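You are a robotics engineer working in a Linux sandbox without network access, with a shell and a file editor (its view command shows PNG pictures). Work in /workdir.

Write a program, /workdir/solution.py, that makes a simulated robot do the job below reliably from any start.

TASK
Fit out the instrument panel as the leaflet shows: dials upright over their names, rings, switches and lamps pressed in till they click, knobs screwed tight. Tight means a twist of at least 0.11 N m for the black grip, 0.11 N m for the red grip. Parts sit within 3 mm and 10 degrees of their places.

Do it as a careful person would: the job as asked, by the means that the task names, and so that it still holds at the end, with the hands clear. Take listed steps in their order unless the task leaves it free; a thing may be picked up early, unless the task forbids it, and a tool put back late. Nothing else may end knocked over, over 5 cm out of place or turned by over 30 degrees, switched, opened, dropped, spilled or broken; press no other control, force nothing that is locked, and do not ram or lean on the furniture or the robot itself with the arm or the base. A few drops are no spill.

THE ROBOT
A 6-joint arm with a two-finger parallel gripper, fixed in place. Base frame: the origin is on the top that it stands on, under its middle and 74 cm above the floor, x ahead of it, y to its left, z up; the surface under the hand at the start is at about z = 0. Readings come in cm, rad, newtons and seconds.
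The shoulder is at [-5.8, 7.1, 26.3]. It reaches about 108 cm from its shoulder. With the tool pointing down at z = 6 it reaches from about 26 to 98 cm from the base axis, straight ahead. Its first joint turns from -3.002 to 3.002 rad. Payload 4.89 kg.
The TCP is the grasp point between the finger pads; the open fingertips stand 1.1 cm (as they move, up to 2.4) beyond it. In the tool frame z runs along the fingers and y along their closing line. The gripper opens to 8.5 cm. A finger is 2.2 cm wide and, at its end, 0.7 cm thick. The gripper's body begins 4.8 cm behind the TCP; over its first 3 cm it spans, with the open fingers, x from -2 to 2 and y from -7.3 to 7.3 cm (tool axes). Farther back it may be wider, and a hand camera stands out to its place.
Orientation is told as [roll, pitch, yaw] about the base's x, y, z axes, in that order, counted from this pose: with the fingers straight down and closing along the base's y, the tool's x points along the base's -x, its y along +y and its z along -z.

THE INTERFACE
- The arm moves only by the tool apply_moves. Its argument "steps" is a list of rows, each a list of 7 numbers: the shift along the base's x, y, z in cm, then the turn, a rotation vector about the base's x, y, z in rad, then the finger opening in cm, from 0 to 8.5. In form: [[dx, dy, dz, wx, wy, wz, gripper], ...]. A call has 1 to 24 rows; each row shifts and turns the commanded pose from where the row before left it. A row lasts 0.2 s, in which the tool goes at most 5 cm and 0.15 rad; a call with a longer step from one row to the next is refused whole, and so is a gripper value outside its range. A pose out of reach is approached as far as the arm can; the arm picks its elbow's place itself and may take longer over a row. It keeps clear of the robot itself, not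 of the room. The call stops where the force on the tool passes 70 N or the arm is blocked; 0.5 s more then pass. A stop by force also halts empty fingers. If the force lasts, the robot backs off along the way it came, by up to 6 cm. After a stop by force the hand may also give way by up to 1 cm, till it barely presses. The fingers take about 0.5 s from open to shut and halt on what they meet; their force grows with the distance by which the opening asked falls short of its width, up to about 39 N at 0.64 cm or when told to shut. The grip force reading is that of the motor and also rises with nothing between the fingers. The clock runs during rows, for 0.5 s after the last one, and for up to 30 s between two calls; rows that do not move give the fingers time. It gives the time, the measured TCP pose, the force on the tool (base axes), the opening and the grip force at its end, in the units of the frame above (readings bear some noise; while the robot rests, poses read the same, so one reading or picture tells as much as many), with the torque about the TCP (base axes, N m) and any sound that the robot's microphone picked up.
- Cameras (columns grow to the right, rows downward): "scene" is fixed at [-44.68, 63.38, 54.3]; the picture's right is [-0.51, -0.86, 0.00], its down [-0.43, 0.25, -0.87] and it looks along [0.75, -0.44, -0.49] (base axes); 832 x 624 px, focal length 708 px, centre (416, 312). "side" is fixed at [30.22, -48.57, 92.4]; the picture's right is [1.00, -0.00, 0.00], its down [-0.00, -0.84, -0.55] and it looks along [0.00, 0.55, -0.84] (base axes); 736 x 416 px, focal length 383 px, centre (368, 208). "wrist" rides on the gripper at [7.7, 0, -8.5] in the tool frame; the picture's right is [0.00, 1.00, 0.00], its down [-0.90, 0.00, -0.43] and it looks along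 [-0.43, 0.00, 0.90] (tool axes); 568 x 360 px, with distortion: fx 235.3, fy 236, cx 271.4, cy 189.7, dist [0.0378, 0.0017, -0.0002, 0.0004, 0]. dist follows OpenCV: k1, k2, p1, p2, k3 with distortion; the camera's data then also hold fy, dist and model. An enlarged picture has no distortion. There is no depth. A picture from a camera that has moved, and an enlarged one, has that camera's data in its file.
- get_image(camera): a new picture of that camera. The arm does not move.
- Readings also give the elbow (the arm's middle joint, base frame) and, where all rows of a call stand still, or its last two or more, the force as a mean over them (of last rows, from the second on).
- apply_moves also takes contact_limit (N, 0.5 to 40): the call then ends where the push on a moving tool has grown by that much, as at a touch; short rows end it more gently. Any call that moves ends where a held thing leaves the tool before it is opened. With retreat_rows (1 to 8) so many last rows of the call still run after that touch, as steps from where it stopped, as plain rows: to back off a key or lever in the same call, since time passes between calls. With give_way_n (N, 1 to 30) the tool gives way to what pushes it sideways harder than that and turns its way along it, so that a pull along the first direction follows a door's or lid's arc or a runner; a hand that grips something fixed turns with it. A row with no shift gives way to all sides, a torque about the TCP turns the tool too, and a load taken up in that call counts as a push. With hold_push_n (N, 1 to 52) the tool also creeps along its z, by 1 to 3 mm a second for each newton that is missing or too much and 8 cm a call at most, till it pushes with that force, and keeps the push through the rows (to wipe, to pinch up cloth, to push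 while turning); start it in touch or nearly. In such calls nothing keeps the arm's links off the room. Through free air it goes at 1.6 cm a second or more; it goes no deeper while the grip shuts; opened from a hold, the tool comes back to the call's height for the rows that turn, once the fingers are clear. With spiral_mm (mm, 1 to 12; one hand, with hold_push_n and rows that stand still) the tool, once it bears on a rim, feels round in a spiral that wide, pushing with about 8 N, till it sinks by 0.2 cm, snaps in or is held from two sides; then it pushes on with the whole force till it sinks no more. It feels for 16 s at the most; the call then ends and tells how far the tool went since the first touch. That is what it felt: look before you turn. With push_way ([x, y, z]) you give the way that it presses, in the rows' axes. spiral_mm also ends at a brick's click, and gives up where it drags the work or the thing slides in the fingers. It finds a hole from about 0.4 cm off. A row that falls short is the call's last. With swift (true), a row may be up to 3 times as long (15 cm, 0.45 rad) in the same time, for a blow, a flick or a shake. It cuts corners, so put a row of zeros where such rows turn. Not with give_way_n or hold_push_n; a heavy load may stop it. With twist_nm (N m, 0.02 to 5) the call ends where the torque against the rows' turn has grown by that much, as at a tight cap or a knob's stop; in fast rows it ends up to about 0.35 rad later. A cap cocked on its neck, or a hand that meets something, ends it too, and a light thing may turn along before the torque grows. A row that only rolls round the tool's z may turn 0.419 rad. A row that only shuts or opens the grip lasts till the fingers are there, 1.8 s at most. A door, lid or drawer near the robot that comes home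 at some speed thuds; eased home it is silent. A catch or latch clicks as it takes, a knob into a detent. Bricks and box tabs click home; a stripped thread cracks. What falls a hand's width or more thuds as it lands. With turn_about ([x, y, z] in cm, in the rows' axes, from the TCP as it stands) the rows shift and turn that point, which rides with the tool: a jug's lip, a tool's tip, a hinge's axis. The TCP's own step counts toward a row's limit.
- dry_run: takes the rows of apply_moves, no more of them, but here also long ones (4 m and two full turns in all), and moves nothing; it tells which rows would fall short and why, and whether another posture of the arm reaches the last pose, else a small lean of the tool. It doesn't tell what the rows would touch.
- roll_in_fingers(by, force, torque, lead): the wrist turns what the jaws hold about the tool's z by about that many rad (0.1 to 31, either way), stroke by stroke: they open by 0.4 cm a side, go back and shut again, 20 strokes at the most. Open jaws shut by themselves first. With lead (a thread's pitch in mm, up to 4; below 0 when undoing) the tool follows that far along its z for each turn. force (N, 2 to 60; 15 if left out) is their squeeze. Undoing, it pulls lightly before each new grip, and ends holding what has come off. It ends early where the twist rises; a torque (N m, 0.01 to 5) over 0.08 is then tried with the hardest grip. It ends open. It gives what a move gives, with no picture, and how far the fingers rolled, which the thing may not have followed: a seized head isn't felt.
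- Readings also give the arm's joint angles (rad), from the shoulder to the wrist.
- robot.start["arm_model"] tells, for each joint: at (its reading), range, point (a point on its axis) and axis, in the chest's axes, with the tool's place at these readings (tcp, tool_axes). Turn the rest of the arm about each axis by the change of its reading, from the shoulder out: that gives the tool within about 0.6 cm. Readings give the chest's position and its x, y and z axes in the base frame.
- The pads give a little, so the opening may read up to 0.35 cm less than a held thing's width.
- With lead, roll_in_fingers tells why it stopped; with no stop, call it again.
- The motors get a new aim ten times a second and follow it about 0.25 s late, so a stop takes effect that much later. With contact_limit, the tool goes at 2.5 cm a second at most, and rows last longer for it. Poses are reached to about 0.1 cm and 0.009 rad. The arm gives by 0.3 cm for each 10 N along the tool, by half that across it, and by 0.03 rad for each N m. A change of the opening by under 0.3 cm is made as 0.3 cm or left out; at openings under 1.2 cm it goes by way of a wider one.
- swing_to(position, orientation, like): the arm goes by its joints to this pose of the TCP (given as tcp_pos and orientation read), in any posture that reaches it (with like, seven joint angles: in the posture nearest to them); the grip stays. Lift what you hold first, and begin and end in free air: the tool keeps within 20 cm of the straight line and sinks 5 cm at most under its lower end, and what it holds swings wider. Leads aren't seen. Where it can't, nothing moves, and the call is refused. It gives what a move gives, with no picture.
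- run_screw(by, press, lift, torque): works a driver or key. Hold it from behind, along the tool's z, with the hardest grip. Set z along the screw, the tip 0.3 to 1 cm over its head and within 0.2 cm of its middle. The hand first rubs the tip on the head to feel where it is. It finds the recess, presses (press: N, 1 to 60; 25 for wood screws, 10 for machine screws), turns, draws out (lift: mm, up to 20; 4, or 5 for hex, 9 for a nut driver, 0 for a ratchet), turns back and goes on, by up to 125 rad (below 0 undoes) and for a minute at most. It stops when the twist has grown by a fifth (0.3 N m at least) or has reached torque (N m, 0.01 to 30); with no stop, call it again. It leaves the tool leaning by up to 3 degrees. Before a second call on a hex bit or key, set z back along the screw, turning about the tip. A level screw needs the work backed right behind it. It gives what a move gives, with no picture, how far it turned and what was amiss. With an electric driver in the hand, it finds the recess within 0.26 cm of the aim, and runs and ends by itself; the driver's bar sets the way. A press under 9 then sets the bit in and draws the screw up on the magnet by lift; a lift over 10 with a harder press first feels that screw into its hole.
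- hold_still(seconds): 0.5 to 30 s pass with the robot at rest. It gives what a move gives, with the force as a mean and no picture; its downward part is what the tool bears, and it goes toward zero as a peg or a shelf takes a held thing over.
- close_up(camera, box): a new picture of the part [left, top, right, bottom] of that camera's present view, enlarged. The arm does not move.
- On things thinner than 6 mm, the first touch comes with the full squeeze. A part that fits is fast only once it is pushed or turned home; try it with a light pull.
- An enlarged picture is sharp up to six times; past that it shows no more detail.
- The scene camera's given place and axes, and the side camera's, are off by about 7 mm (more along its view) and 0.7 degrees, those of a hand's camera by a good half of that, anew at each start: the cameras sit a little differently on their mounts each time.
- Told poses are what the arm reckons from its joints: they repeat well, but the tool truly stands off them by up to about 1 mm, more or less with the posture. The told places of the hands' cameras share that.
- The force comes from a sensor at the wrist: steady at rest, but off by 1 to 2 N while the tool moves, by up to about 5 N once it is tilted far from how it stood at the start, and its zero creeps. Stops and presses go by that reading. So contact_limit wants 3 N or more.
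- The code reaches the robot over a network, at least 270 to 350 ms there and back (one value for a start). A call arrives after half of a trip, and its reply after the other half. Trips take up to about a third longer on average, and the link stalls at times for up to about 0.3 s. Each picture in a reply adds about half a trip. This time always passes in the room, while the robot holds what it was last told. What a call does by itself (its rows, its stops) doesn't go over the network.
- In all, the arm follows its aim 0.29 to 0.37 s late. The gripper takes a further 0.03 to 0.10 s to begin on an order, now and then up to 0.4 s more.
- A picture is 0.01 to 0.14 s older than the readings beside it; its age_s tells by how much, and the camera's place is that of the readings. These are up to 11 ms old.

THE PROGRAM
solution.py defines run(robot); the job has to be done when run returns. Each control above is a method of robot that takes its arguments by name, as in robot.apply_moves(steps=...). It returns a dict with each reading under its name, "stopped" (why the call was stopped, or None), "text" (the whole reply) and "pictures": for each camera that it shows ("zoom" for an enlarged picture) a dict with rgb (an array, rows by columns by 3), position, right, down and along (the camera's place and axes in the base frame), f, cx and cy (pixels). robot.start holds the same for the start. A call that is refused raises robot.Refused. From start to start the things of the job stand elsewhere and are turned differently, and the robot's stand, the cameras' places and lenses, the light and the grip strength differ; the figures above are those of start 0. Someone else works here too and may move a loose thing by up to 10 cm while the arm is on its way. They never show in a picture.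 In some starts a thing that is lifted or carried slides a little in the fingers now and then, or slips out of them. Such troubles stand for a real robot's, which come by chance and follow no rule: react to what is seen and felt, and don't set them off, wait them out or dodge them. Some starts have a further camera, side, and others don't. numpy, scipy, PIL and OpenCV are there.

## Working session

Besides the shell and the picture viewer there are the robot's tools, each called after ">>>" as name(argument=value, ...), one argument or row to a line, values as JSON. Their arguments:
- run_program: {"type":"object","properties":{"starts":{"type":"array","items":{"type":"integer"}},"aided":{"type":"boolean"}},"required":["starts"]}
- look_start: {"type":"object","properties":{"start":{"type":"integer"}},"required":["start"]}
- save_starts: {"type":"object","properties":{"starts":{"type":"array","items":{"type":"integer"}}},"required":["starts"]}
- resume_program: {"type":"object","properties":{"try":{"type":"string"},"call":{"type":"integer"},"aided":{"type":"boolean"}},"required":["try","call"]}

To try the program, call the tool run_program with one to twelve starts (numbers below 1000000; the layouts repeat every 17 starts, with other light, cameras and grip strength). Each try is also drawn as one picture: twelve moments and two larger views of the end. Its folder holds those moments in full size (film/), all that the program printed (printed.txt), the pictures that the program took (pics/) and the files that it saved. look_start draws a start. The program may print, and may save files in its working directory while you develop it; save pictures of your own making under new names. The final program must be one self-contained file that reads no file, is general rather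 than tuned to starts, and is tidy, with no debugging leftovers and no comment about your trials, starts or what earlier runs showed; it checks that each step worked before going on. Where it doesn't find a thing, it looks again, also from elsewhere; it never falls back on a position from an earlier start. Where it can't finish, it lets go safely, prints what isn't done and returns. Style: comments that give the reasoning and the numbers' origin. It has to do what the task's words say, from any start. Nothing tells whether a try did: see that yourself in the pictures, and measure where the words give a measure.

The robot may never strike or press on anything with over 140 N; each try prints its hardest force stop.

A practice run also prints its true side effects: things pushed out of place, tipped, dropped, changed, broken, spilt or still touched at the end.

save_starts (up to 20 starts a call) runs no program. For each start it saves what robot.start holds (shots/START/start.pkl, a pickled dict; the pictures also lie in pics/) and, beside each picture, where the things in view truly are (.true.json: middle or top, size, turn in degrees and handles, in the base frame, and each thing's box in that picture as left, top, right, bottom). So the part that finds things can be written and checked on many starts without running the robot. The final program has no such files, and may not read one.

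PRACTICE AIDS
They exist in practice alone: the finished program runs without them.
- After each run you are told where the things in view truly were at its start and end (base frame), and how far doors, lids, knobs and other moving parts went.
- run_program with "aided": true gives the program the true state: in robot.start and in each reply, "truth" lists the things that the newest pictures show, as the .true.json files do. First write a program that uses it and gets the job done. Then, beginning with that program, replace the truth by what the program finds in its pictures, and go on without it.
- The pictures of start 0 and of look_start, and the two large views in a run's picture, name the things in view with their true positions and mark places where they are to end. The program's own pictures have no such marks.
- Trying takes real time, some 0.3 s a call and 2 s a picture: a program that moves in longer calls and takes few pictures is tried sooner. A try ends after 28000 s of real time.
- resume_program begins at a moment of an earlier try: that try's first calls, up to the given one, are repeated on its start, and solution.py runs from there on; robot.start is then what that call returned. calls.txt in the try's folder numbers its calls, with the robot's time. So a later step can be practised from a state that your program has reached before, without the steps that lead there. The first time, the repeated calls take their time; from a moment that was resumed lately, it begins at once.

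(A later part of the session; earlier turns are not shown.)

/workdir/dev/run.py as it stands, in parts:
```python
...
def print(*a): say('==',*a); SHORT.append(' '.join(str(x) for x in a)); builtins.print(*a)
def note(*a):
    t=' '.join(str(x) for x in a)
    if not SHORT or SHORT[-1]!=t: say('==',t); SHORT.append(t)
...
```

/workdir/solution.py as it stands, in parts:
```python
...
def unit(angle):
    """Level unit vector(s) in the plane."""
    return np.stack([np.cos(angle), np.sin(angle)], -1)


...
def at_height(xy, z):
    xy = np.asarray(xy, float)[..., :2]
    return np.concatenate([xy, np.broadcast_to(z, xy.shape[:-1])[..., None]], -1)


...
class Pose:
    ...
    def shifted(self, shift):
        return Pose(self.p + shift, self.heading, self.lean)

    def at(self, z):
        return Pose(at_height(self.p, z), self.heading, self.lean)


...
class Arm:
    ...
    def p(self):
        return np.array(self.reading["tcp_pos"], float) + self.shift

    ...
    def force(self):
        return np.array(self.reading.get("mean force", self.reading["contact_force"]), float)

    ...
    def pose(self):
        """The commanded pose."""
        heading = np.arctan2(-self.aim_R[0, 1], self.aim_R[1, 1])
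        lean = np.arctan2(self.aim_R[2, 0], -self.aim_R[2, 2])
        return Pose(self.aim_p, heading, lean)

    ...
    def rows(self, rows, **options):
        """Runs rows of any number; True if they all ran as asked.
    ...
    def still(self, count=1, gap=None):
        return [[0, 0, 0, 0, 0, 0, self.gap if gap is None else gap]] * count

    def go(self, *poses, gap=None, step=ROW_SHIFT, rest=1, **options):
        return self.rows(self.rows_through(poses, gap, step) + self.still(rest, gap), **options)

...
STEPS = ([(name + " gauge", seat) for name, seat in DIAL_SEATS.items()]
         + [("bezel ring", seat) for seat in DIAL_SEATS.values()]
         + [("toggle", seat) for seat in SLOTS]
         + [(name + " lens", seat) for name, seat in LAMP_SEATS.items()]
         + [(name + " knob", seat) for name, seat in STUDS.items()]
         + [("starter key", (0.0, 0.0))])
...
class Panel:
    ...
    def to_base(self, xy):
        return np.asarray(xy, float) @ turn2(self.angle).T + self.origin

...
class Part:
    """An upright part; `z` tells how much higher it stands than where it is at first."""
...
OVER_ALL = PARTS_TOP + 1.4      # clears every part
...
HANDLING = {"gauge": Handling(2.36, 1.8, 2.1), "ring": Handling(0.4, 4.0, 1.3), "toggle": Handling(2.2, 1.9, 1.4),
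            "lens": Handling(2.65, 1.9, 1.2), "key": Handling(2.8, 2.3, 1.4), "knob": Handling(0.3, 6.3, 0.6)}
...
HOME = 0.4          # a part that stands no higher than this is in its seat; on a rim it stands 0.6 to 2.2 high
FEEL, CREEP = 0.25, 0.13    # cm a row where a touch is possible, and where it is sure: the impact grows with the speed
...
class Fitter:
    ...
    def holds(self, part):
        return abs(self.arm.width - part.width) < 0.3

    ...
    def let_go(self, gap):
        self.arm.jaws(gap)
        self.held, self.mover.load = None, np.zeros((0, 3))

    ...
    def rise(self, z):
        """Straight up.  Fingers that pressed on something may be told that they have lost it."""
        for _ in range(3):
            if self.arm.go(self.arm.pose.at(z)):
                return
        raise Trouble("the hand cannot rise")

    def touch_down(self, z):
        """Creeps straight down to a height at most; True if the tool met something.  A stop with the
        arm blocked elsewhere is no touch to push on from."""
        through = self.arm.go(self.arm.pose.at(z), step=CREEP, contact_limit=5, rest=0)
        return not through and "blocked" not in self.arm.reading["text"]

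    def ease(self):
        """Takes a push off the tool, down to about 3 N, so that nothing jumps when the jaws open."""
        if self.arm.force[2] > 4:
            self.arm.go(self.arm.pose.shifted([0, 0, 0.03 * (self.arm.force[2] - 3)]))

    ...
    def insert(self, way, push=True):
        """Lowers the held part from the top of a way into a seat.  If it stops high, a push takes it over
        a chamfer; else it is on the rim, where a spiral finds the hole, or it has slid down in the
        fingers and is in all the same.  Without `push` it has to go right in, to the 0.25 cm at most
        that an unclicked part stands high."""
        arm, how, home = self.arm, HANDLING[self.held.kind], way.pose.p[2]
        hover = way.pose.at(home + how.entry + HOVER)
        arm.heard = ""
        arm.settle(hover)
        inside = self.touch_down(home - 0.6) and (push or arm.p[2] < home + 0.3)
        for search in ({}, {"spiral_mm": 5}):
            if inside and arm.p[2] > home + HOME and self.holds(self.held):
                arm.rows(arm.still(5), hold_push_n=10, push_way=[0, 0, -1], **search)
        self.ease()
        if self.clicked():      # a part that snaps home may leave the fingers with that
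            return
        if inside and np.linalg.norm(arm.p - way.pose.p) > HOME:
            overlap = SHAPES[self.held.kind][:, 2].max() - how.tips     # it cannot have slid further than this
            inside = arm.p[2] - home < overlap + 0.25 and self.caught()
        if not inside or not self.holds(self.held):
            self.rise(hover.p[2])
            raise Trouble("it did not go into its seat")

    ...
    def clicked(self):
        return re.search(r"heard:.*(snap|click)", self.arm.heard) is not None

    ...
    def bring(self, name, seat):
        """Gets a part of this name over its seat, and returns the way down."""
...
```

>>> run_program(
  starts=[11017,11019,11022,11025,11029,11032],
  aided=true,
)

```text
start 11017: the program ran to its end; ended at 1605 s after 693 calls; force stops 0; side effects: none; picture: runs/051_start11017/film.png
truly, at the start (base frame, cm): fuel gauge middle [39.7, 31.5, 1.7], turned -77.0 degrees; speed gauge middle [18.2, 21.8, 1.7], turned -89.0 degrees; horizon gauge middle [34.3, 42.6, 1.7], turned -80.0 degrees; altitude gauge middle [16.7, 51.8, 1.7], turned -14.0 degrees; engine gauge middle [12.7, 38.9, 1.7], turned -82.0 degrees; starter key middle [43.5, -22.0, 2.6], turned -90.0 degrees; bezel ring middle [19.2, -3.7, 0.8], turned -75.0 degrees; bezel ring middle [22.0, -18.1, 0.8], turned -111.0 degrees; bezel ring middle [13.8, -28.8, 0.8], turned -97.0 degrees; bezel ring middle [35.2, -14.0, 0.8], turned -81.0 degrees; bezel ring middle [26.8, -27.9, 0.8], turned -81.0 degrees; toggle middle [43.5, 46.5, 2.6], turned -90.0 degrees; toggle middle [43.5, 42.0, 2.6], turned -90.0 degrees; toggle middle [43.5, 37.5, 2.6], turned -90.0 degrees; red lens middle [43.5, -26.5, 2.4], turned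 -90.0 degrees; green lens middle [43.5, -17.5, 2.4], turned -90.0 degrees
truly, at the end (base frame, cm): fuel gauge middle [33.7, 23.7, 3.5], turned -90.0 degrees; speed gauge middle [39.5, 17.9, 3.5], turned -86.0 degrees; horizon gauge middle [40.7, 10.1, 3.5], turned -89.0 degrees; altitude gauge middle [39.5, 2.2, 3.5], turned -89.0 degrees; engine gauge middle [33.7, -3.7, 3.5], turned -89.0 degrees; starter key middle [33.5, 10.0, 4.9], turned -90.0 degrees; bezel ring middle [33.7, -3.7, 4.8], turned -75.0 degrees; bezel ring middle [40.7, 10.0, 4.8], turned 39.0 degrees; bezel ring middle [39.5, 2.2, 4.8], turned -82.0 degrees; bezel ring middle [39.5, 17.8, 4.8], turned -15.0 degrees; bezel ring middle [33.7, 23.7, 4.8], turned 99.0 degrees; toggle middle [28.5, 14.5, 4.5], turned -90.0 degrees; toggle middle [28.5, 10.0, 4.5], turned -90.0 degrees; toggle middle [28.5, 5.5, 4.5], turned -90.0 degrees; red lens middle [33.5, 14.5, 4.3], turned -75.0 degrees; green lens middle [33.5, 5.5, 4.3], turned -90.0 degrees
The panel is fitted out.

start 11019: the program ran to its end; ended at 1482 s after 649 calls; force stops 0; side effects: none; picture: runs/051_start11019/film.png
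truly, at the start (base frame, cm): fuel gauge middle [76.3, -28.9, 1.7], turned -153.0 degrees; speed gauge middle [77.0, -11.8, 1.7], turned 164.0 degrees; horizon gauge middle [85.3, -29.4, 1.7], turned 155.0 degrees; altitude gauge middle [98.4, -18.5, 1.7], turned -101.0 degrees; engine gauge middle [89.6, -11.4, 1.7], turned 170.0 degrees; starter key middle [23.0, -38.5, 2.6], turned -180.0 degrees; bezel ring middle [42.2, -8.5, 0.8], turned 145.0 degrees; bezel ring middle [25.2, -10.0, 0.8], turned -148.0 degrees; bezel ring middle [24.8, -20.5, 0.8], turned -143.0 degrees; bezel ring middle [31.0, -30.2, 0.8], turned -175.0 degrees; bezel ring middle [18.0, -30.9, 0.8], turned 159.0 degrees; toggle middle [91.5, -38.5, 2.6], turned -180.0 degrees; toggle middle [87.0, -38.5, 2.6], turned -180.0 degrees; toggle middle [82.5, -38.5, 2.6], turned -180.0 degrees; red lens middle [18.5, -38.5, 2.4], turned -180.0 degrees; green lens middle [27.5, -38.5, 2.4], turned -180.0 degrees
truly, at the end (base frame, cm): fuel gauge middle [68.8, -28.7, 3.5], turned -179.0 degrees; speed gauge middle [62.8, -34.5, 3.5], turned 180.0 degrees; horizon gauge middle [55.0, -35.8, 3.5], turned -178.0 degrees; altitude gauge middle [47.2, -34.5, 3.5], turned 179.0 degrees; engine gauge middle [41.3, -28.7, 3.5], turned 180.0 degrees; starter key middle [55.1, -28.4, 4.9], turned 179.0 degrees; bezel ring middle [62.8, -34.5, 4.8], turned 175.0 degrees; bezel ring middle [41.3, -28.7, 4.8], turned -178.0 degrees; bezel ring middle [47.2, -34.5, 4.8], turned -99.0 degrees; bezel ring middle [55.0, -35.7, 4.8], turned -160.0 degrees; bezel ring middle [68.7, -28.7, 4.8], turned -170.0 degrees; toggle middle [50.5, -23.5, 4.5], turned 180.0 degrees; toggle middle [55.0, -23.5, 4.5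], turned 180.0 degrees; toggle middle [59.5, -23.5, 4.5], turned 180.0 degrees; red lens middle [59.5, -28.5, 4.3], turned -135.0 degrees; green lens middle [50.5, -28.5, 4.3], turned -150.0 degrees
The panel is fitted out.

start 11022: the program ran to its end; ended at 1578 s after 687 calls; force stops 0; side effects: none; picture: runs/051_start11022/film.png
truly, at the start (base frame, cm): fuel gauge middle [43.3, 19.5, 1.7], turned -54.0 degrees; speed gauge middle [20.5, 19.5, 1.7], turned -141.0 degrees; horizon gauge middle [35.3, 26.7, 1.7], turned -88.0 degrees; altitude gauge middle [12.0, 36.1, 1.7], turned -64.0 degrees; engine gauge middle [24.7, 28.1, 1.7], turned -92.0 degrees; starter key middle [43.5, -32.0, 2.6], turned -90.0 degrees; bezel ring middle [16.8, -12.3, 0.8], turned -92.0 degrees; bezel ring middle [19.5, -22.3, 0.8], turned -56.0 degrees; bezel ring middle [12.6, -34.1, 0.8], turned -93.0 degrees; bezel ring middle [43.9, -17.3, 0.8], turned -99.0 degrees; bezel ring middle [35.1, -34.8, 0.8], turned -53.0 degrees; toggle middle [43.5, 36.5, 2.6], turned -90.0 degrees; toggle middle [43.5, 32.0, 2.6], turned -90.0 degrees; toggle middle [43.5, 27.5, 2.6], turned -90.0 degrees; red lens middle [43.5, -36.5, 2.4], turned -90.0 degrees; green lens middle [43.5, -27.5, 2.4], turned -90.0 degrees
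truly, at the end (base frame, cm): fuel gauge middle [33.7, 13.8, 3.5], turned -90.0 degrees; speed gauge middle [39.5, 7.8, 3.5], turned -89.0 degrees; horizon gauge middle [40.6, 0.0, 3.5], turned -89.0 degrees; altitude gauge middle [39.5, -7.8, 3.5], turned -85.0 degrees; engine gauge middle [33.8, -13.6, 3.5], turned -90.0 degrees; starter key middle [33.6, 0.0, 4.9], turned -90.0 degrees; bezel ring middle [33.7, -13.7, 4.8], turned -48.0 degrees; bezel ring middle [39.5, 7.8, 4.8], turned -43.0 degrees; bezel ring middle [39.5, -7.8, 4.8], turned 12.0 degrees; bezel ring middle [40.7, 0.0, 4.8], turned -39.0 degrees; bezel ring middle [33.7, 13.7, 4.8], turned 82.0 degrees; toggle middle [28.5, 4.5, 4.5], turned -90.0 degrees; toggle middle [28.5, 0.0, 4.5], turned -90.0 degrees; toggle middle [28.5, -4.5, 4.5], turned -90.0 degrees; red lens middle [33.5, 4.5, 4.3], turned -90.0 degrees; green lens middle [33.5, -4.5, 4.3], turned -45.0 degrees
The panel is fitted out.

start 11025: the program ran to its end; ended at 1637 s after 698 calls; force stops 2, the hardest at 118 N; side effects: none; picture: runs/051_start11025/film.png
truly, at the start (base frame, cm): fuel gauge middle [18.6, 34.1, 1.7], turned -23.0 degrees; speed gauge middle [0.8, 15.8, 1.7], turned -50.0 degrees; horizon gauge middle [7.3, 23.7, 1.7], turned -49.0 degrees; altitude gauge middle [-9.1, 42.8, 1.7], turned 34.0 degrees; engine gauge middle [6.3, 36.3, 1.7], turned -65.0 degrees; starter key middle [60.5, 1.0, 2.6], turned -45.0 degrees; bezel ring middle [32.8, -9.0, 0.8], turned -65.0 degrees; bezel ring middle [41.5, -20.6, 0.8], turned -16.0 degrees; bezel ring middle [48.3, -13.9, 0.8], turned -43.0 degrees; bezel ring middle [47.1, 3.7, 0.8], turned -80.0 degrees; bezel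 ring middle [42.5, -5.0, 0.8], turned -44.0 degrees; toggle middle [12.0, 49.5, 2.6], turned -45.0 degrees; toggle middle [15.2, 46.3, 2.6], turned -45.0 degrees; toggle middle [18.4, 43.1, 2.6], turned -45.0 degrees; red lens middle [63.6, -2.1, 2.4], turned -45.0 degrees; green lens middle [57.3, 4.2, 2.4], turned -45.0 degrees
truly, at the end (base frame, cm): fuel gauge middle [21.2, 26.4, 3.5], turned -45.0 degrees; speed gauge middle [29.5, 26.4, 3.5], turned -45.0 degrees; horizon gauge middle [35.9, 21.8, 3.5], turned -45.0 degrees; altitude gauge middle [40.5, 15.4, 3.5], turned -47.0 degrees; engine gauge middle [40.6, 7.0, 3.5], turned -45.0 degrees; starter key middle [30.8, 16.6, 4.9], turned -45.0 degrees; bezel ring middle [40.6, 7.1, 4.8], turned -34.0 degrees; bezel ring middle [40.5, 15.3, 4.8], turned 74.0 degrees; bezel ring middle [35.9, 21.7, 4.8], turned -44.0 degrees; bezel ring middle [29.5, 26.4, 4.8], turned -5.0 degrees; bezel ring middle [21.2, 26.4, 4.8], turned -29.0 degrees; toggle middle [27.2, 13.1, 4.5], turned -45.0 degrees; toggle middle [30.4, 9.9, 4.5], turned -45.0 degrees; toggle middle [24.0, 16.3, 4.5], turned -45.0 degrees; red lens middle [27.6, 19.8, 4.3], turned -45.0 degrees; green lens middle [33.9, 13.4, 4.3], turned -15.0 degrees
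The panel is fitted out.

start 11029: the program ran to its end; ended at 1569 s after 673 calls; force stops 0; side effects: none; picture: runs/051_start11029/film.png
truly, at the start (base frame, cm): fuel gauge middle [33.8, 35.0, 1.7], turned -76.0 degrees; speed gauge middle [12.4, 32.3, 1.7], turned -88.0 degrees; horizon gauge middle [34.0, 46.1, 1.7], turned -85.0 degrees; altitude gauge middle [27.3, 53.5, 1.7], turned -26.0 degrees; engine gauge middle [20.3, 41.6, 1.7], turned -82.0 degrees; starter key middle [43.5, -22.0, 2.6], turned -90.0 degrees; bezel ring middle [17.2, -5.2, 0.8], turned -90.0 degrees; bezel ring middle [22.8, -14.2, 0.8], turned -70.0 degrees; bezel ring middle [19.4, -34.1, 0.8], turned -101.0 degrees; bezel ring middle [39.1, -9.9, 0.8], turned -62.0 degrees; bezel ring middle [29.2, -26.5, 0.8], turned -66.0 degrees; toggle middle [43.5, 46.5, 2.6], turned -90.0 degrees; toggle middle [43.5, 42.0, 2.6], turned -90.0 degrees; toggle middle [43.5, 37.5, 2.6], turned -90.0 degrees; red lens middle [43.5, -26.5, 2.4], turned -90.0 degrees; green lens middle [43.5, -17.5, 2.4], turned -90.0 degrees
truly, at the end (base frame, cm): fuel gauge middle [33.7, 23.7, 3.5], turned -89.0 degrees; speed gauge middle [39.5, 17.8, 3.5], turned -90.0 degrees; horizon gauge middle [40.7, 10.0, 3.5], turned -90.0 degrees; altitude gauge middle [39.5, 2.2, 3.5], turned -90.0 degrees; engine gauge middle [33.7, -3.7, 3.5], turned -91.0 degrees; starter key middle [33.4, 10.0, 4.9], turned -89.0 degrees; bezel ring middle [33.7, -3.7, 4.8], turned -45.0 degrees; bezel ring middle [40.7, 10.0, 4.8], turned 20.0 degrees; bezel ring middle [39.5, 2.2, 4.8], turned -12.0 degrees; bezel ring middle [39.5, 17.8, 4.8], turned 13.0 degrees; bezel ring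 middle [33.7, 23.7, 4.8], turned 69.0 degrees; toggle middle [28.5, 14.5, 4.5], turned -90.0 degrees; toggle middle [28.5, 5.5, 4.5], turned -90.0 degrees; toggle middle [28.5, 10.0, 4.5], turned -90.0 degrees; red lens middle [33.5, 14.5, 4.3], turned 16.0 degrees; green lens middle [33.5, 5.5, 4.3], turned -60.0 degrees
The panel is fitted out.

start 11032: the program ran to its end; ended at 1404 s after 577 calls; force stops 1, the hardest at 70 N; side effects: none; picture: runs/051_start11032/film.png
truly, at the start (base frame, cm): fuel gauge middle [18.7, 33.8, 1.7], turned -28.0 degrees; speed gauge middle [4.7, 17.3, 1.7], turned -77.0 degrees; horizon gauge middle [7.5, 30.1, 1.7], turned -49.0 degrees; altitude gauge middle [-9.9, 32.6, 1.7], turned -3.0 degrees; engine gauge middle [5.2, 41.8, 1.7], turned -85.0 degrees; starter key middle [60.5, 1.1, 2.6], turned -45.0 degrees; bezel ring middle [32.6, -10.2, 0.8], turned -67.0 degrees; bezel ring middle [43.3, -5.9, 0.8], turned -44.0 degrees; bezel ring middle [49.3, -17.6, 0.8], turned -63.0 degrees; bezel ring middle [51.1, 7.2, 0.8], turned -83.0 degrees; bezel ring middle [57.5, -5.1, 0.8], turned -49.0 degrees; toggle middle [12.0, 49.5, 2.6], turned -45.0 degrees; toggle middle [15.2, 46.3, 2.6], turned -45.0 degrees; toggle middle [18.4, 43.1, 2.6], turned -45.0 degrees; red lens middle [63.6, -2.1, 2.4], turned -45.0 degrees; green lens middle [57.3, 4.2, 2.4], turned -45.0 degrees
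truly, at the end (base frame, cm): fuel gauge middle [21.2, 26.5, 3.5], turned -45.0 degrees; speed gauge middle [29.5, 26.4, 3.5], turned -46.0 degrees; horizon gauge middle [35.8, 21.8, 3.5], turned -44.0 degrees; altitude gauge middle [40.5, 15.3, 3.5], turned -45.0 degrees; engine gauge middle [40.6, 7.0, 3.5], turned -45.0 degrees; starter key middle [30.8, 16.7, 4.9], turned -45.0 degrees; bezel ring middle [40.6, 7.1, 4.8], turned 9.0 degrees; bezel ring middle [21.2, 26.4, 4.8], turned 1.0 degrees; bezel ring middle [40.5, 15.3, 4.8], turned -4.0 degrees; bezel ring middle [29.5, 26.4, 4.8], turned -24.0 degrees; bezel ring middle [35.9, 21.7, 4.8], turned 10.0 degrees; toggle middle [24.0, 16.3, 4.5], turned -45.0 degrees; toggle middle [30.4, 9.9, 4.5], turned -45.0 degrees; toggle middle [27.2, 13.1, 4.5], turned -45.0 degrees; red lens middle [27.6, 19.8, 4.3], turned 0.0 degrees; green lens middle [33.9, 13.4, 4.3], turned -14.0 degrees
The panel is fitted out.
```

```bash
cd /workdir && cat src/*.py > solution.py && for f in runs/051*/short.txt; do echo $f; awk '/^[a-z]/{k=$1; n=$1" "$2} /SLID/{printf "\n%s",n} k!="bezel" && /SLID|shove|spiral|caught|!! insert|!! screw|!! inspect|!! press|grip False|  in |fallen|put back/{printf " |%s",$0}' $f | sed 's/  */ /g; s/it did not go into its seat//g; s/ gauge//g; s/from z //g; s/\[[^]]*\]//g' | grep -E "caught|!!|False|fallen" | cut -c1-200; done; grep -B7 -A3 "passed its limit" runs/051*/trace.txt | cut -c1-270 | sed 's/^runs.051_start//; s/.trace.txt//'
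```

```text
runs/051_start11017/short.txt
horizon | SLID 0.49 | shove 8.36 | spiral 8.35 | caught True | in 0.17  
red knob | SLID -0.40 | fallen red knob 68 3 3  tilt 3 score 0.72 true  | fallen red knob 71 3 3  tilt 1 score 0.75 true  | in 0.13  
runs/051_start11019/short.txt
speed | SLID -0.39 | shove 8.35 | spiral 8.32 | caught True | in 0.16  
horizon | SLID -0.60 | shove 8.96 | spiral 8.96 | caught True | in 0.71  
altitude | SLID 0.54 | shove 8.57 | spiral 8.56 | caught True | in 0.21  
toggle 669.0 | SLID -0.42 | shove 7.93 | spiral 7.93 | caught True | in 0.28  
runs/051_start11022/short.txt
fuel | SLID -0.45 | shove 8.46 | spiral 8.43 | caught False | !! insert  | in -0.01  
green lens | SLID -0.35 | shove 8.10 | spiral 8.10 | caught True | in 0.23  
runs/051_start11025/short.txt
speed | SLID -0.41 | shove 8.63 | spiral 8.62 | caught True | in 0.11  
horizon | SLID 0.51 | grip False lean 0.0 posture -1 gap 6.11 | in 0.02  
altitude | SLID 0.55 | shove 8.34 | spiral 8.33 | caught True | in 0.31  
red lens | SLID -0.34 | shove 8.16 | spiral 8.15 | caught False | !! insert  | put back | in -0.23  | in 0.03  click
red knob | SLID 0.42 | shove 9.46 | spiral 9.46 | caught True | in 0.27  
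runs/051_start11029/short.txt
fuel | SLID 0.56 | shove 8.30 | spiral 8.29 | caught True | in 0.36  
speed | SLID 0.60 | shove 8.40 | spiral 8.39 | caught True | in 0.15  
altitude | SLID 0.32 | fallen altitude 24 3 12  tilt 1 score 0.68 true (, 0) | fallen altitude 27 3 3  tilt 1 score 0.66 true (, 0) | in -0.01  
starter key | SLID -0.30 | shove 8.63 | spiral 8.10 | caught True | in 0.03  
runs/051_start11032/short.txt
altitude | SLID -0.52 | shove 8.41 | spiral 8.40 | caught True | in 0.23  
11025-#79 apply g/settle t 147.1 p [21.11, 26.51, 9.86] o [0.002, 0.002, 1.189] F [0.3, -0.3, -0.2] T [0.05, 0.04, 0.03] gap 4.77 34.0 
11025-#80 apply g/settle t 148.5 p [21.22, 26.5, 9.83] o [0.002, 0.002, 1.189] F [0.6, -0.5, -0.1] T [0.09, 0.08, 0.02] gap 4.77 33.8 
11025-#81 apply g/settle t 149.9 p [21.12, 26.43, 9.81] o [0.002, 0.002, 1.189] F [0.8, 0.0, -0.4] T [0.02, 0.11, 0.01] gap 4.77 33.7 
11025-#82 apply g/touch_down t 155.9 p [21.12, 26.35, 6.75] o [0.0, 0.005, 1.189] F [0.6, -0.7, -0.3] T [0.04, 0.11, 0.02] gap 4.77 33.7 {'contact_limit': 5}
11025-    >> stopped in row 24: the force on the tool changed by as much as was asked
11025-==   shove from z 6.75
11025-#83 apply g/insert t 158.3 p [21.08, 26.34, 6.16] o [0.002, 0.002, 1.19] F [0.0, -4.64, 4.91] T [0.08, 0.06, 0.0] gap 4.77 33.6 {'hold_push_n': 10, 'push_way': [0, 0, -1]}
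11025:    >> stopped in row 5: the force on the tool passed its limit at 118 N (the readings are from after the stop); the commanded pose is now the measured one
11025-#84 apply g/ease t 159.8 p [21.1, 26.34, 6.24] o [0.002, 0.002, 1.188] F [0.7, -0.2, -0.6] T [0.04, 0.09, -0.02] gap 4.77 33.1 
11025-==   in 0.11 [-0.06 -0.13]  
11025-#85 apply g/jaws t 161.6 p [21.09, 26.34, 6.24] o [-0.007, -0.002, 1.189] F [0.62, -0.18, -0.12] T [0.05, 0.07, 0.0] gap 5.75 0.1 
--
11025-#541 apply g/touch_down t 1022.0 p [27.42, 19.79, 8.16] o [0.002, 0.004, 1.305] F [0.6, -0.1, 0.1] T [0.04, 0.1, 0.0] gap 1.68 38.4 {'contact_limit': 5}
11025-    >> stopped in row 15: the force on the tool changed by as much as was asked
11025-==   shove from z 8.16
11025-#542 apply g/insert t 1024.0 p [27.43, 19.79, 8.15] o [0.002, 0.002, 1.305] F [-1.16, -1.14, 9.66] T [0.04, 0.17, 0.01] gap 1.68 38.5 {'hold_push_n': 10, 'push_way': [0, 0, -1]}
11025-==   spiral from z 8.15
11025-#543 apply g/insert t 1028.6 p [27.44, 20.06, 7.98] o [0.0, 0.002, 1.305] F [-0.27, -0.62, 8.26] T [0.01, 0.14, -0.03] gap 1.68 39.0 {'hold_push_n': 10, 'push_way': [0, 0, -1], 'spiral_mm': 5}
11025-    >> the tool went since the first touch: [-0.02, 0.22, -0.2]
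11025:    >> stopped in row 5: the force on the tool passed its limit at 110 N (the readings are from after the stop); the commanded pose is now the measured one
11025-#544 apply g/ease t 1030.5 p [27.46, 20.02, 8.13] o [0.002, 0.004, 1.305] F [0.7, -0.3, -0.6] T [0.08, 0.1, 0.0] gap 1.68 38.7 
11025-#545 apply g/caught t 1032.5 p [27.1, 20.14, 8.11] o [0.002, 0.004, 1.305] F [0.97, -0.22, -0.19] T [0.08, 0.14, 0.0] gap 1.68 39.1 
11025-#546 apply g/caught t 1034.9 p [27.75, 19.95, 8.09] o [0.002, 0.004, 1.305] F [0.39, -0.07, 0.02] T [0.01, 0.01, -0.01] gap 1.68 38.7 
--
11032-#71 apply g/settle t 127.6 p [21.16, 26.43, 9.91] o [0.0, 0.0, 1.543] F [0.2, -0.3, 0.5] T [0.06, 0.05, 0.01] gap 4.77 33.0 
11032-#72 apply g/touch_down t 132.2 p [21.2, 26.35, 7.74] o [0.0, 0.002, 1.543] F [0.4, -0.8, -0.7] T [-0.06, 0.0, -0.01] gap 4.77 33.1 {'contact_limit': 5}
11032-    >> stopped in row 19: the force on the tool changed by as much as was asked
11032-==   shove from z 7.74
11032-#73 apply g/insert t 134.2 p [21.17, 26.36, 6.93] o [-0.002, 0.005, 1.543] F [2.12, -4.72, 1.46] T [-0.05, -0.02, 0.0] gap 4.77 32.4 {'hold_push_n': 10, 'push_way': [0, 0, -1]}
11032-==   spiral from z 6.93
11032-#74 apply g/insert t 137.5 p [21.21, 26.36, 6.17] o [-0.002, 0.005, 1.545] F [1.87, -5.74, 2.76] T [0.06, 0.1, -0.01] gap 4.77 32.4 {'hold_push_n': 10, 'push_way': [0, 0, -1], 'spiral_mm': 5}
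11032:    >> stopped in row 5: the force on the tool passed its limit at 70 N (the readings are from after the stop); the commanded pose is now the measured one
11032-==   in -0.02 [ 0.   -0.11]  
11032-#75 apply g/jaws t 139.3 p [21.21, 26.36, 6.17] o [-0.002, 0.005, 1.545] F [0.33, -0.38, 0.37] T [0.04, 0.07, 0.01] gap 5.71 0.1 
11032-#76 apply g/rise t 140.8 p [21.18, 26.33, 10.53] o [-0.002, 0.005, 1.545] F [0.1, 0.2, -0.1] T [-0.03, 0.02, -0.01] gap 5.71 0.0 
```

```bash
cd /workdir && python3 - <<'E'
import glob,re,collections
R=collections.defaultdict(list)
for f in glob.glob('runs/051*/short.txt'):
    cur=None
    for l in open(f):
        if l[0].isalpha() and '#' in l: kind=l.split('#')[0].split()[-3]; cur=None
        elif 'SLID' in l: cur=[abs(float(l.split()[1])),'']
        elif cur is not None:
            if 'shove' in l: cur[1]='S'
            if 'spiral from' in l: cur[1]='P'
            if 'grip False' in l or 'lost' in l: cur=None
            elif l.startswith('  in ') or '!! insert' in l:
                R[kind].append((cur[0],cur[1] or '.')); cur=None
for k,v in R.items(): print(k,' '.join('%.2f%s'%x for x in sorted(v)))
print()
for pat in ('runs/035*','runs/046*'):
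    for f in sorted(glob.glob(pat+'/short.txt')):
        out=[]; 
        for l in open(f):
            if l[0].isalpha() and '#' in l: kind=l.split('#')[0].split()[-3]; on=False
            elif 'shove' in l: out.append('| %s S%s'%(kind,l.split()[-1])); on=True
            elif 'spiral from' in l: out.append('P'+l.split()[-1])
            elif 'caught' in l: out.append(l.strip())
            elif l.startswith('  in ') and on: out.append(l.strip()); on=False
        print(f[5:19],' '.join(out))
E
```

```text
gauge 0.15. 0.19S 0.22P 0.22S 0.23P 0.24P 0.28P 0.30P 0.33P 0.33P 0.34P 0.35P 0.36P 0.36P 0.38P 0.39P 0.41P 0.41P 0.43P 0.45P 0.46P 0.49P 0.52P 0.54P 0.55P 0.56P 0.60P 0.60P
toggle 0.16P 0.16S 0.16S 0.19P 0.20S 0.22P 0.23P 0.25P 0.25P 0.25P 0.26P 0.29P 0.30P 0.33P 0.37P 0.39P 0.42P 0.43P
lens 0.16P 0.17. 0.22P 0.24P 0.29P 0.31P 0.33P 0.34P 0.34P 0.35P 0.37P 0.40P
knob 0.15. 0.18P 0.19P 0.22. 0.23P 0.23P 0.26P 0.29P 0.40. 0.42P 0.44.
key 0.17S 0.30P 0.30P 0.32P 0.42P 0.45P

035_start7004/ | gauge S6.69 P6.69 caught True in 0.48 [-0.05 -0.1 ] | knob S9.51 in 0.14 [-0.   -0.05] | knob S9.36 in 0.10 [ 0.02 -0.01] | key S8.95 P8.95 in 0.09 [ 0.04 -0.05]
035_start7005/ | toggle S7.85 P7.22 in 0.12 [0.25 0.  ]
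035_start7006/ | ring S8.31 P7.84 in 0.11 [0.  0.1]
035_start7007/ | knob S9.37 P9.35 in 0.20 [0.01 0.04]
035_start7008/ | gauge S6.66 P6.65 caught True in 0.53 [0.05 0.13] | gauge S7.98 P7.15 in -0.01 [0.03 0.24] | knob S9.39 in 0.13 [-0.01  0.01] | knob S9.43 in 0.16 [-0.05 -0.03]
035_start7009/ | knob S9.41 in 0.11 [ 0.01 -0.  ]
035_start7010/ 
035_start7011/ 
035_start7012/ | gauge S7.09 in -0.02 [0.04 0.02] | toggle S7.83 in 0.12 [ 0.05 -0.03] | key S8.93 P8.93 in 0.09 [ 0.02 -0.04]
035_start7013/ | lens S7.50 in 0.03 [-0.07 -0.07]  click | knob S9.55 in 0.16 [ 0.01 -0.05]
046_start10200 | knob S9.39 in 0.12 [0.05 0.02] | knob S9.43 in 0.11 [ 0.02 -0.09]
046_start10201 | knob S9.47 in 0.12 [-0.01  0.01] | knob S9.43 in 0.09 [0.01 0.03]
046_start10202 | gauge S6.87 P6.87 in 0.15 [-0.02  0.17] spiral
046_start10203 | toggle S7.38 in 0.08 [ 0.09 -0.03]
046_start10206 | ring S7.71 in 0.17 [-0.04 -0.09]
046_start10210 | lens S7.66 in 0.15 [-0.02  0.02]
046_start10211 | gauge S6.67 P6.67 caught True in 0.62 [-0.02 -0.1 ] | ring S7.29 in 0.35 [ 0.02 -0.01]
046_start10215 
046_start10216 | key S8.96 P8.96 in 0.07 [ 0.02 -0.14]
046_start10227 
046_start10228 | gauge S6.63 caught True in 0.39 [ 0.03 -0.03] | toggle S7.90 in 0.33 [ 0.05 -0.01] | knob S9.51 in 0.13 [-0.01 -0.02]
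046_start10244 | toggle S7.41 in 0.13 [0.03 0.  ] | knob S9.56 P9.56 in 0.14 [ 0.11 -0.07]
```

```bash
cd /workdir && cat > dev/exp17.py <<'E'

# practice only: many off-centre insertions, two ways of pushing in turn
RES=[]
def trial(s,way,v,off):
    arm,how,home=s.arm,HANDLING[s.held.kind],way.pose.p[2]
    hover=way.pose.at(home+how.entry+0.7).shifted(at_height(off,0.0)); arm.heard=''
    arm.go(hover); s.touch_down(home-0.6); stage=0
    high=lambda: arm.p[2]>home+HOME and s.holds(s.held) and not s.clicked()
    firm=lambda: arm.go(arm.pose.at(home-0.6),step=CREEP,contact_limit=12,rest=0)
    marks=[]
    def mark(t): marks.extend((t,int(x)) for x in re.findall(r'passed its limit at (\d+)',arm.reading['text']))
    mark('touch')
    if high():
        stage=1
        firm() if v else arm.rows(arm.still(5),hold_push_n=10,push_way=[0,0,-1])
        mark('shove')
    if high():
        stage=2; arm.rows(arm.still(5),hold_push_n=5 if v else 10,push_way=[0,0,-1],spiral_mm=5); mark('spiral')
        if v and high(): stage=3; firm(); mark('firm')
    s.ease(); z=arm.p[2]-home
    RES.append((s.held.kind,v,float(np.linalg.norm(off)),stage,float(z),marks,s.clicked())); note('  T',RES[-1])
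    if s.clicked() or not s.holds(s.held): return False
    if z<HOME: arm.go(arm.pose.shifted(at_height(0.015*arm.force[:2],0.0)),rest=0)
    s.rise(hover.p[2]); return s.holds(s.held)
def work(s):
    rng=np.random.default_rng(int(abs(s.bench.panel.origin[0]*1000))); EXTRA['res']=RES
    for i,n in ((0,12),(1,12),(2,12),(10,8),(11,8),(13,8),(14,8)):
        name,xy=STEPS[i]; seat=s.bench.panel.to_base(xy); s.tried=[]; s.astray=s.lost=None
        way=s.bring(name,seat); part=Part(name,seat,s.bench.panel.angle,1.0,HANDLING[s.held.kind].rise); ok=True
        for k in range(n):
            ok=trial(s,way,(k+i)%2,rng.uniform(0.12,0.45)*unit(rng.uniform(0,7)))
            if not ok: break
        if ok:
            with suppress(Trouble): s.insert(way)
        s.let_go(way.gap); s.rise(OVER_ALL+1.5); s.bench.fitted.append(part)
Fitter.work=work
E
cat src/*.py dev/devlog.py dev/run.py dev/exp17.py > solution.py && python3 -c "import solution"
```

```text
(no output)
```

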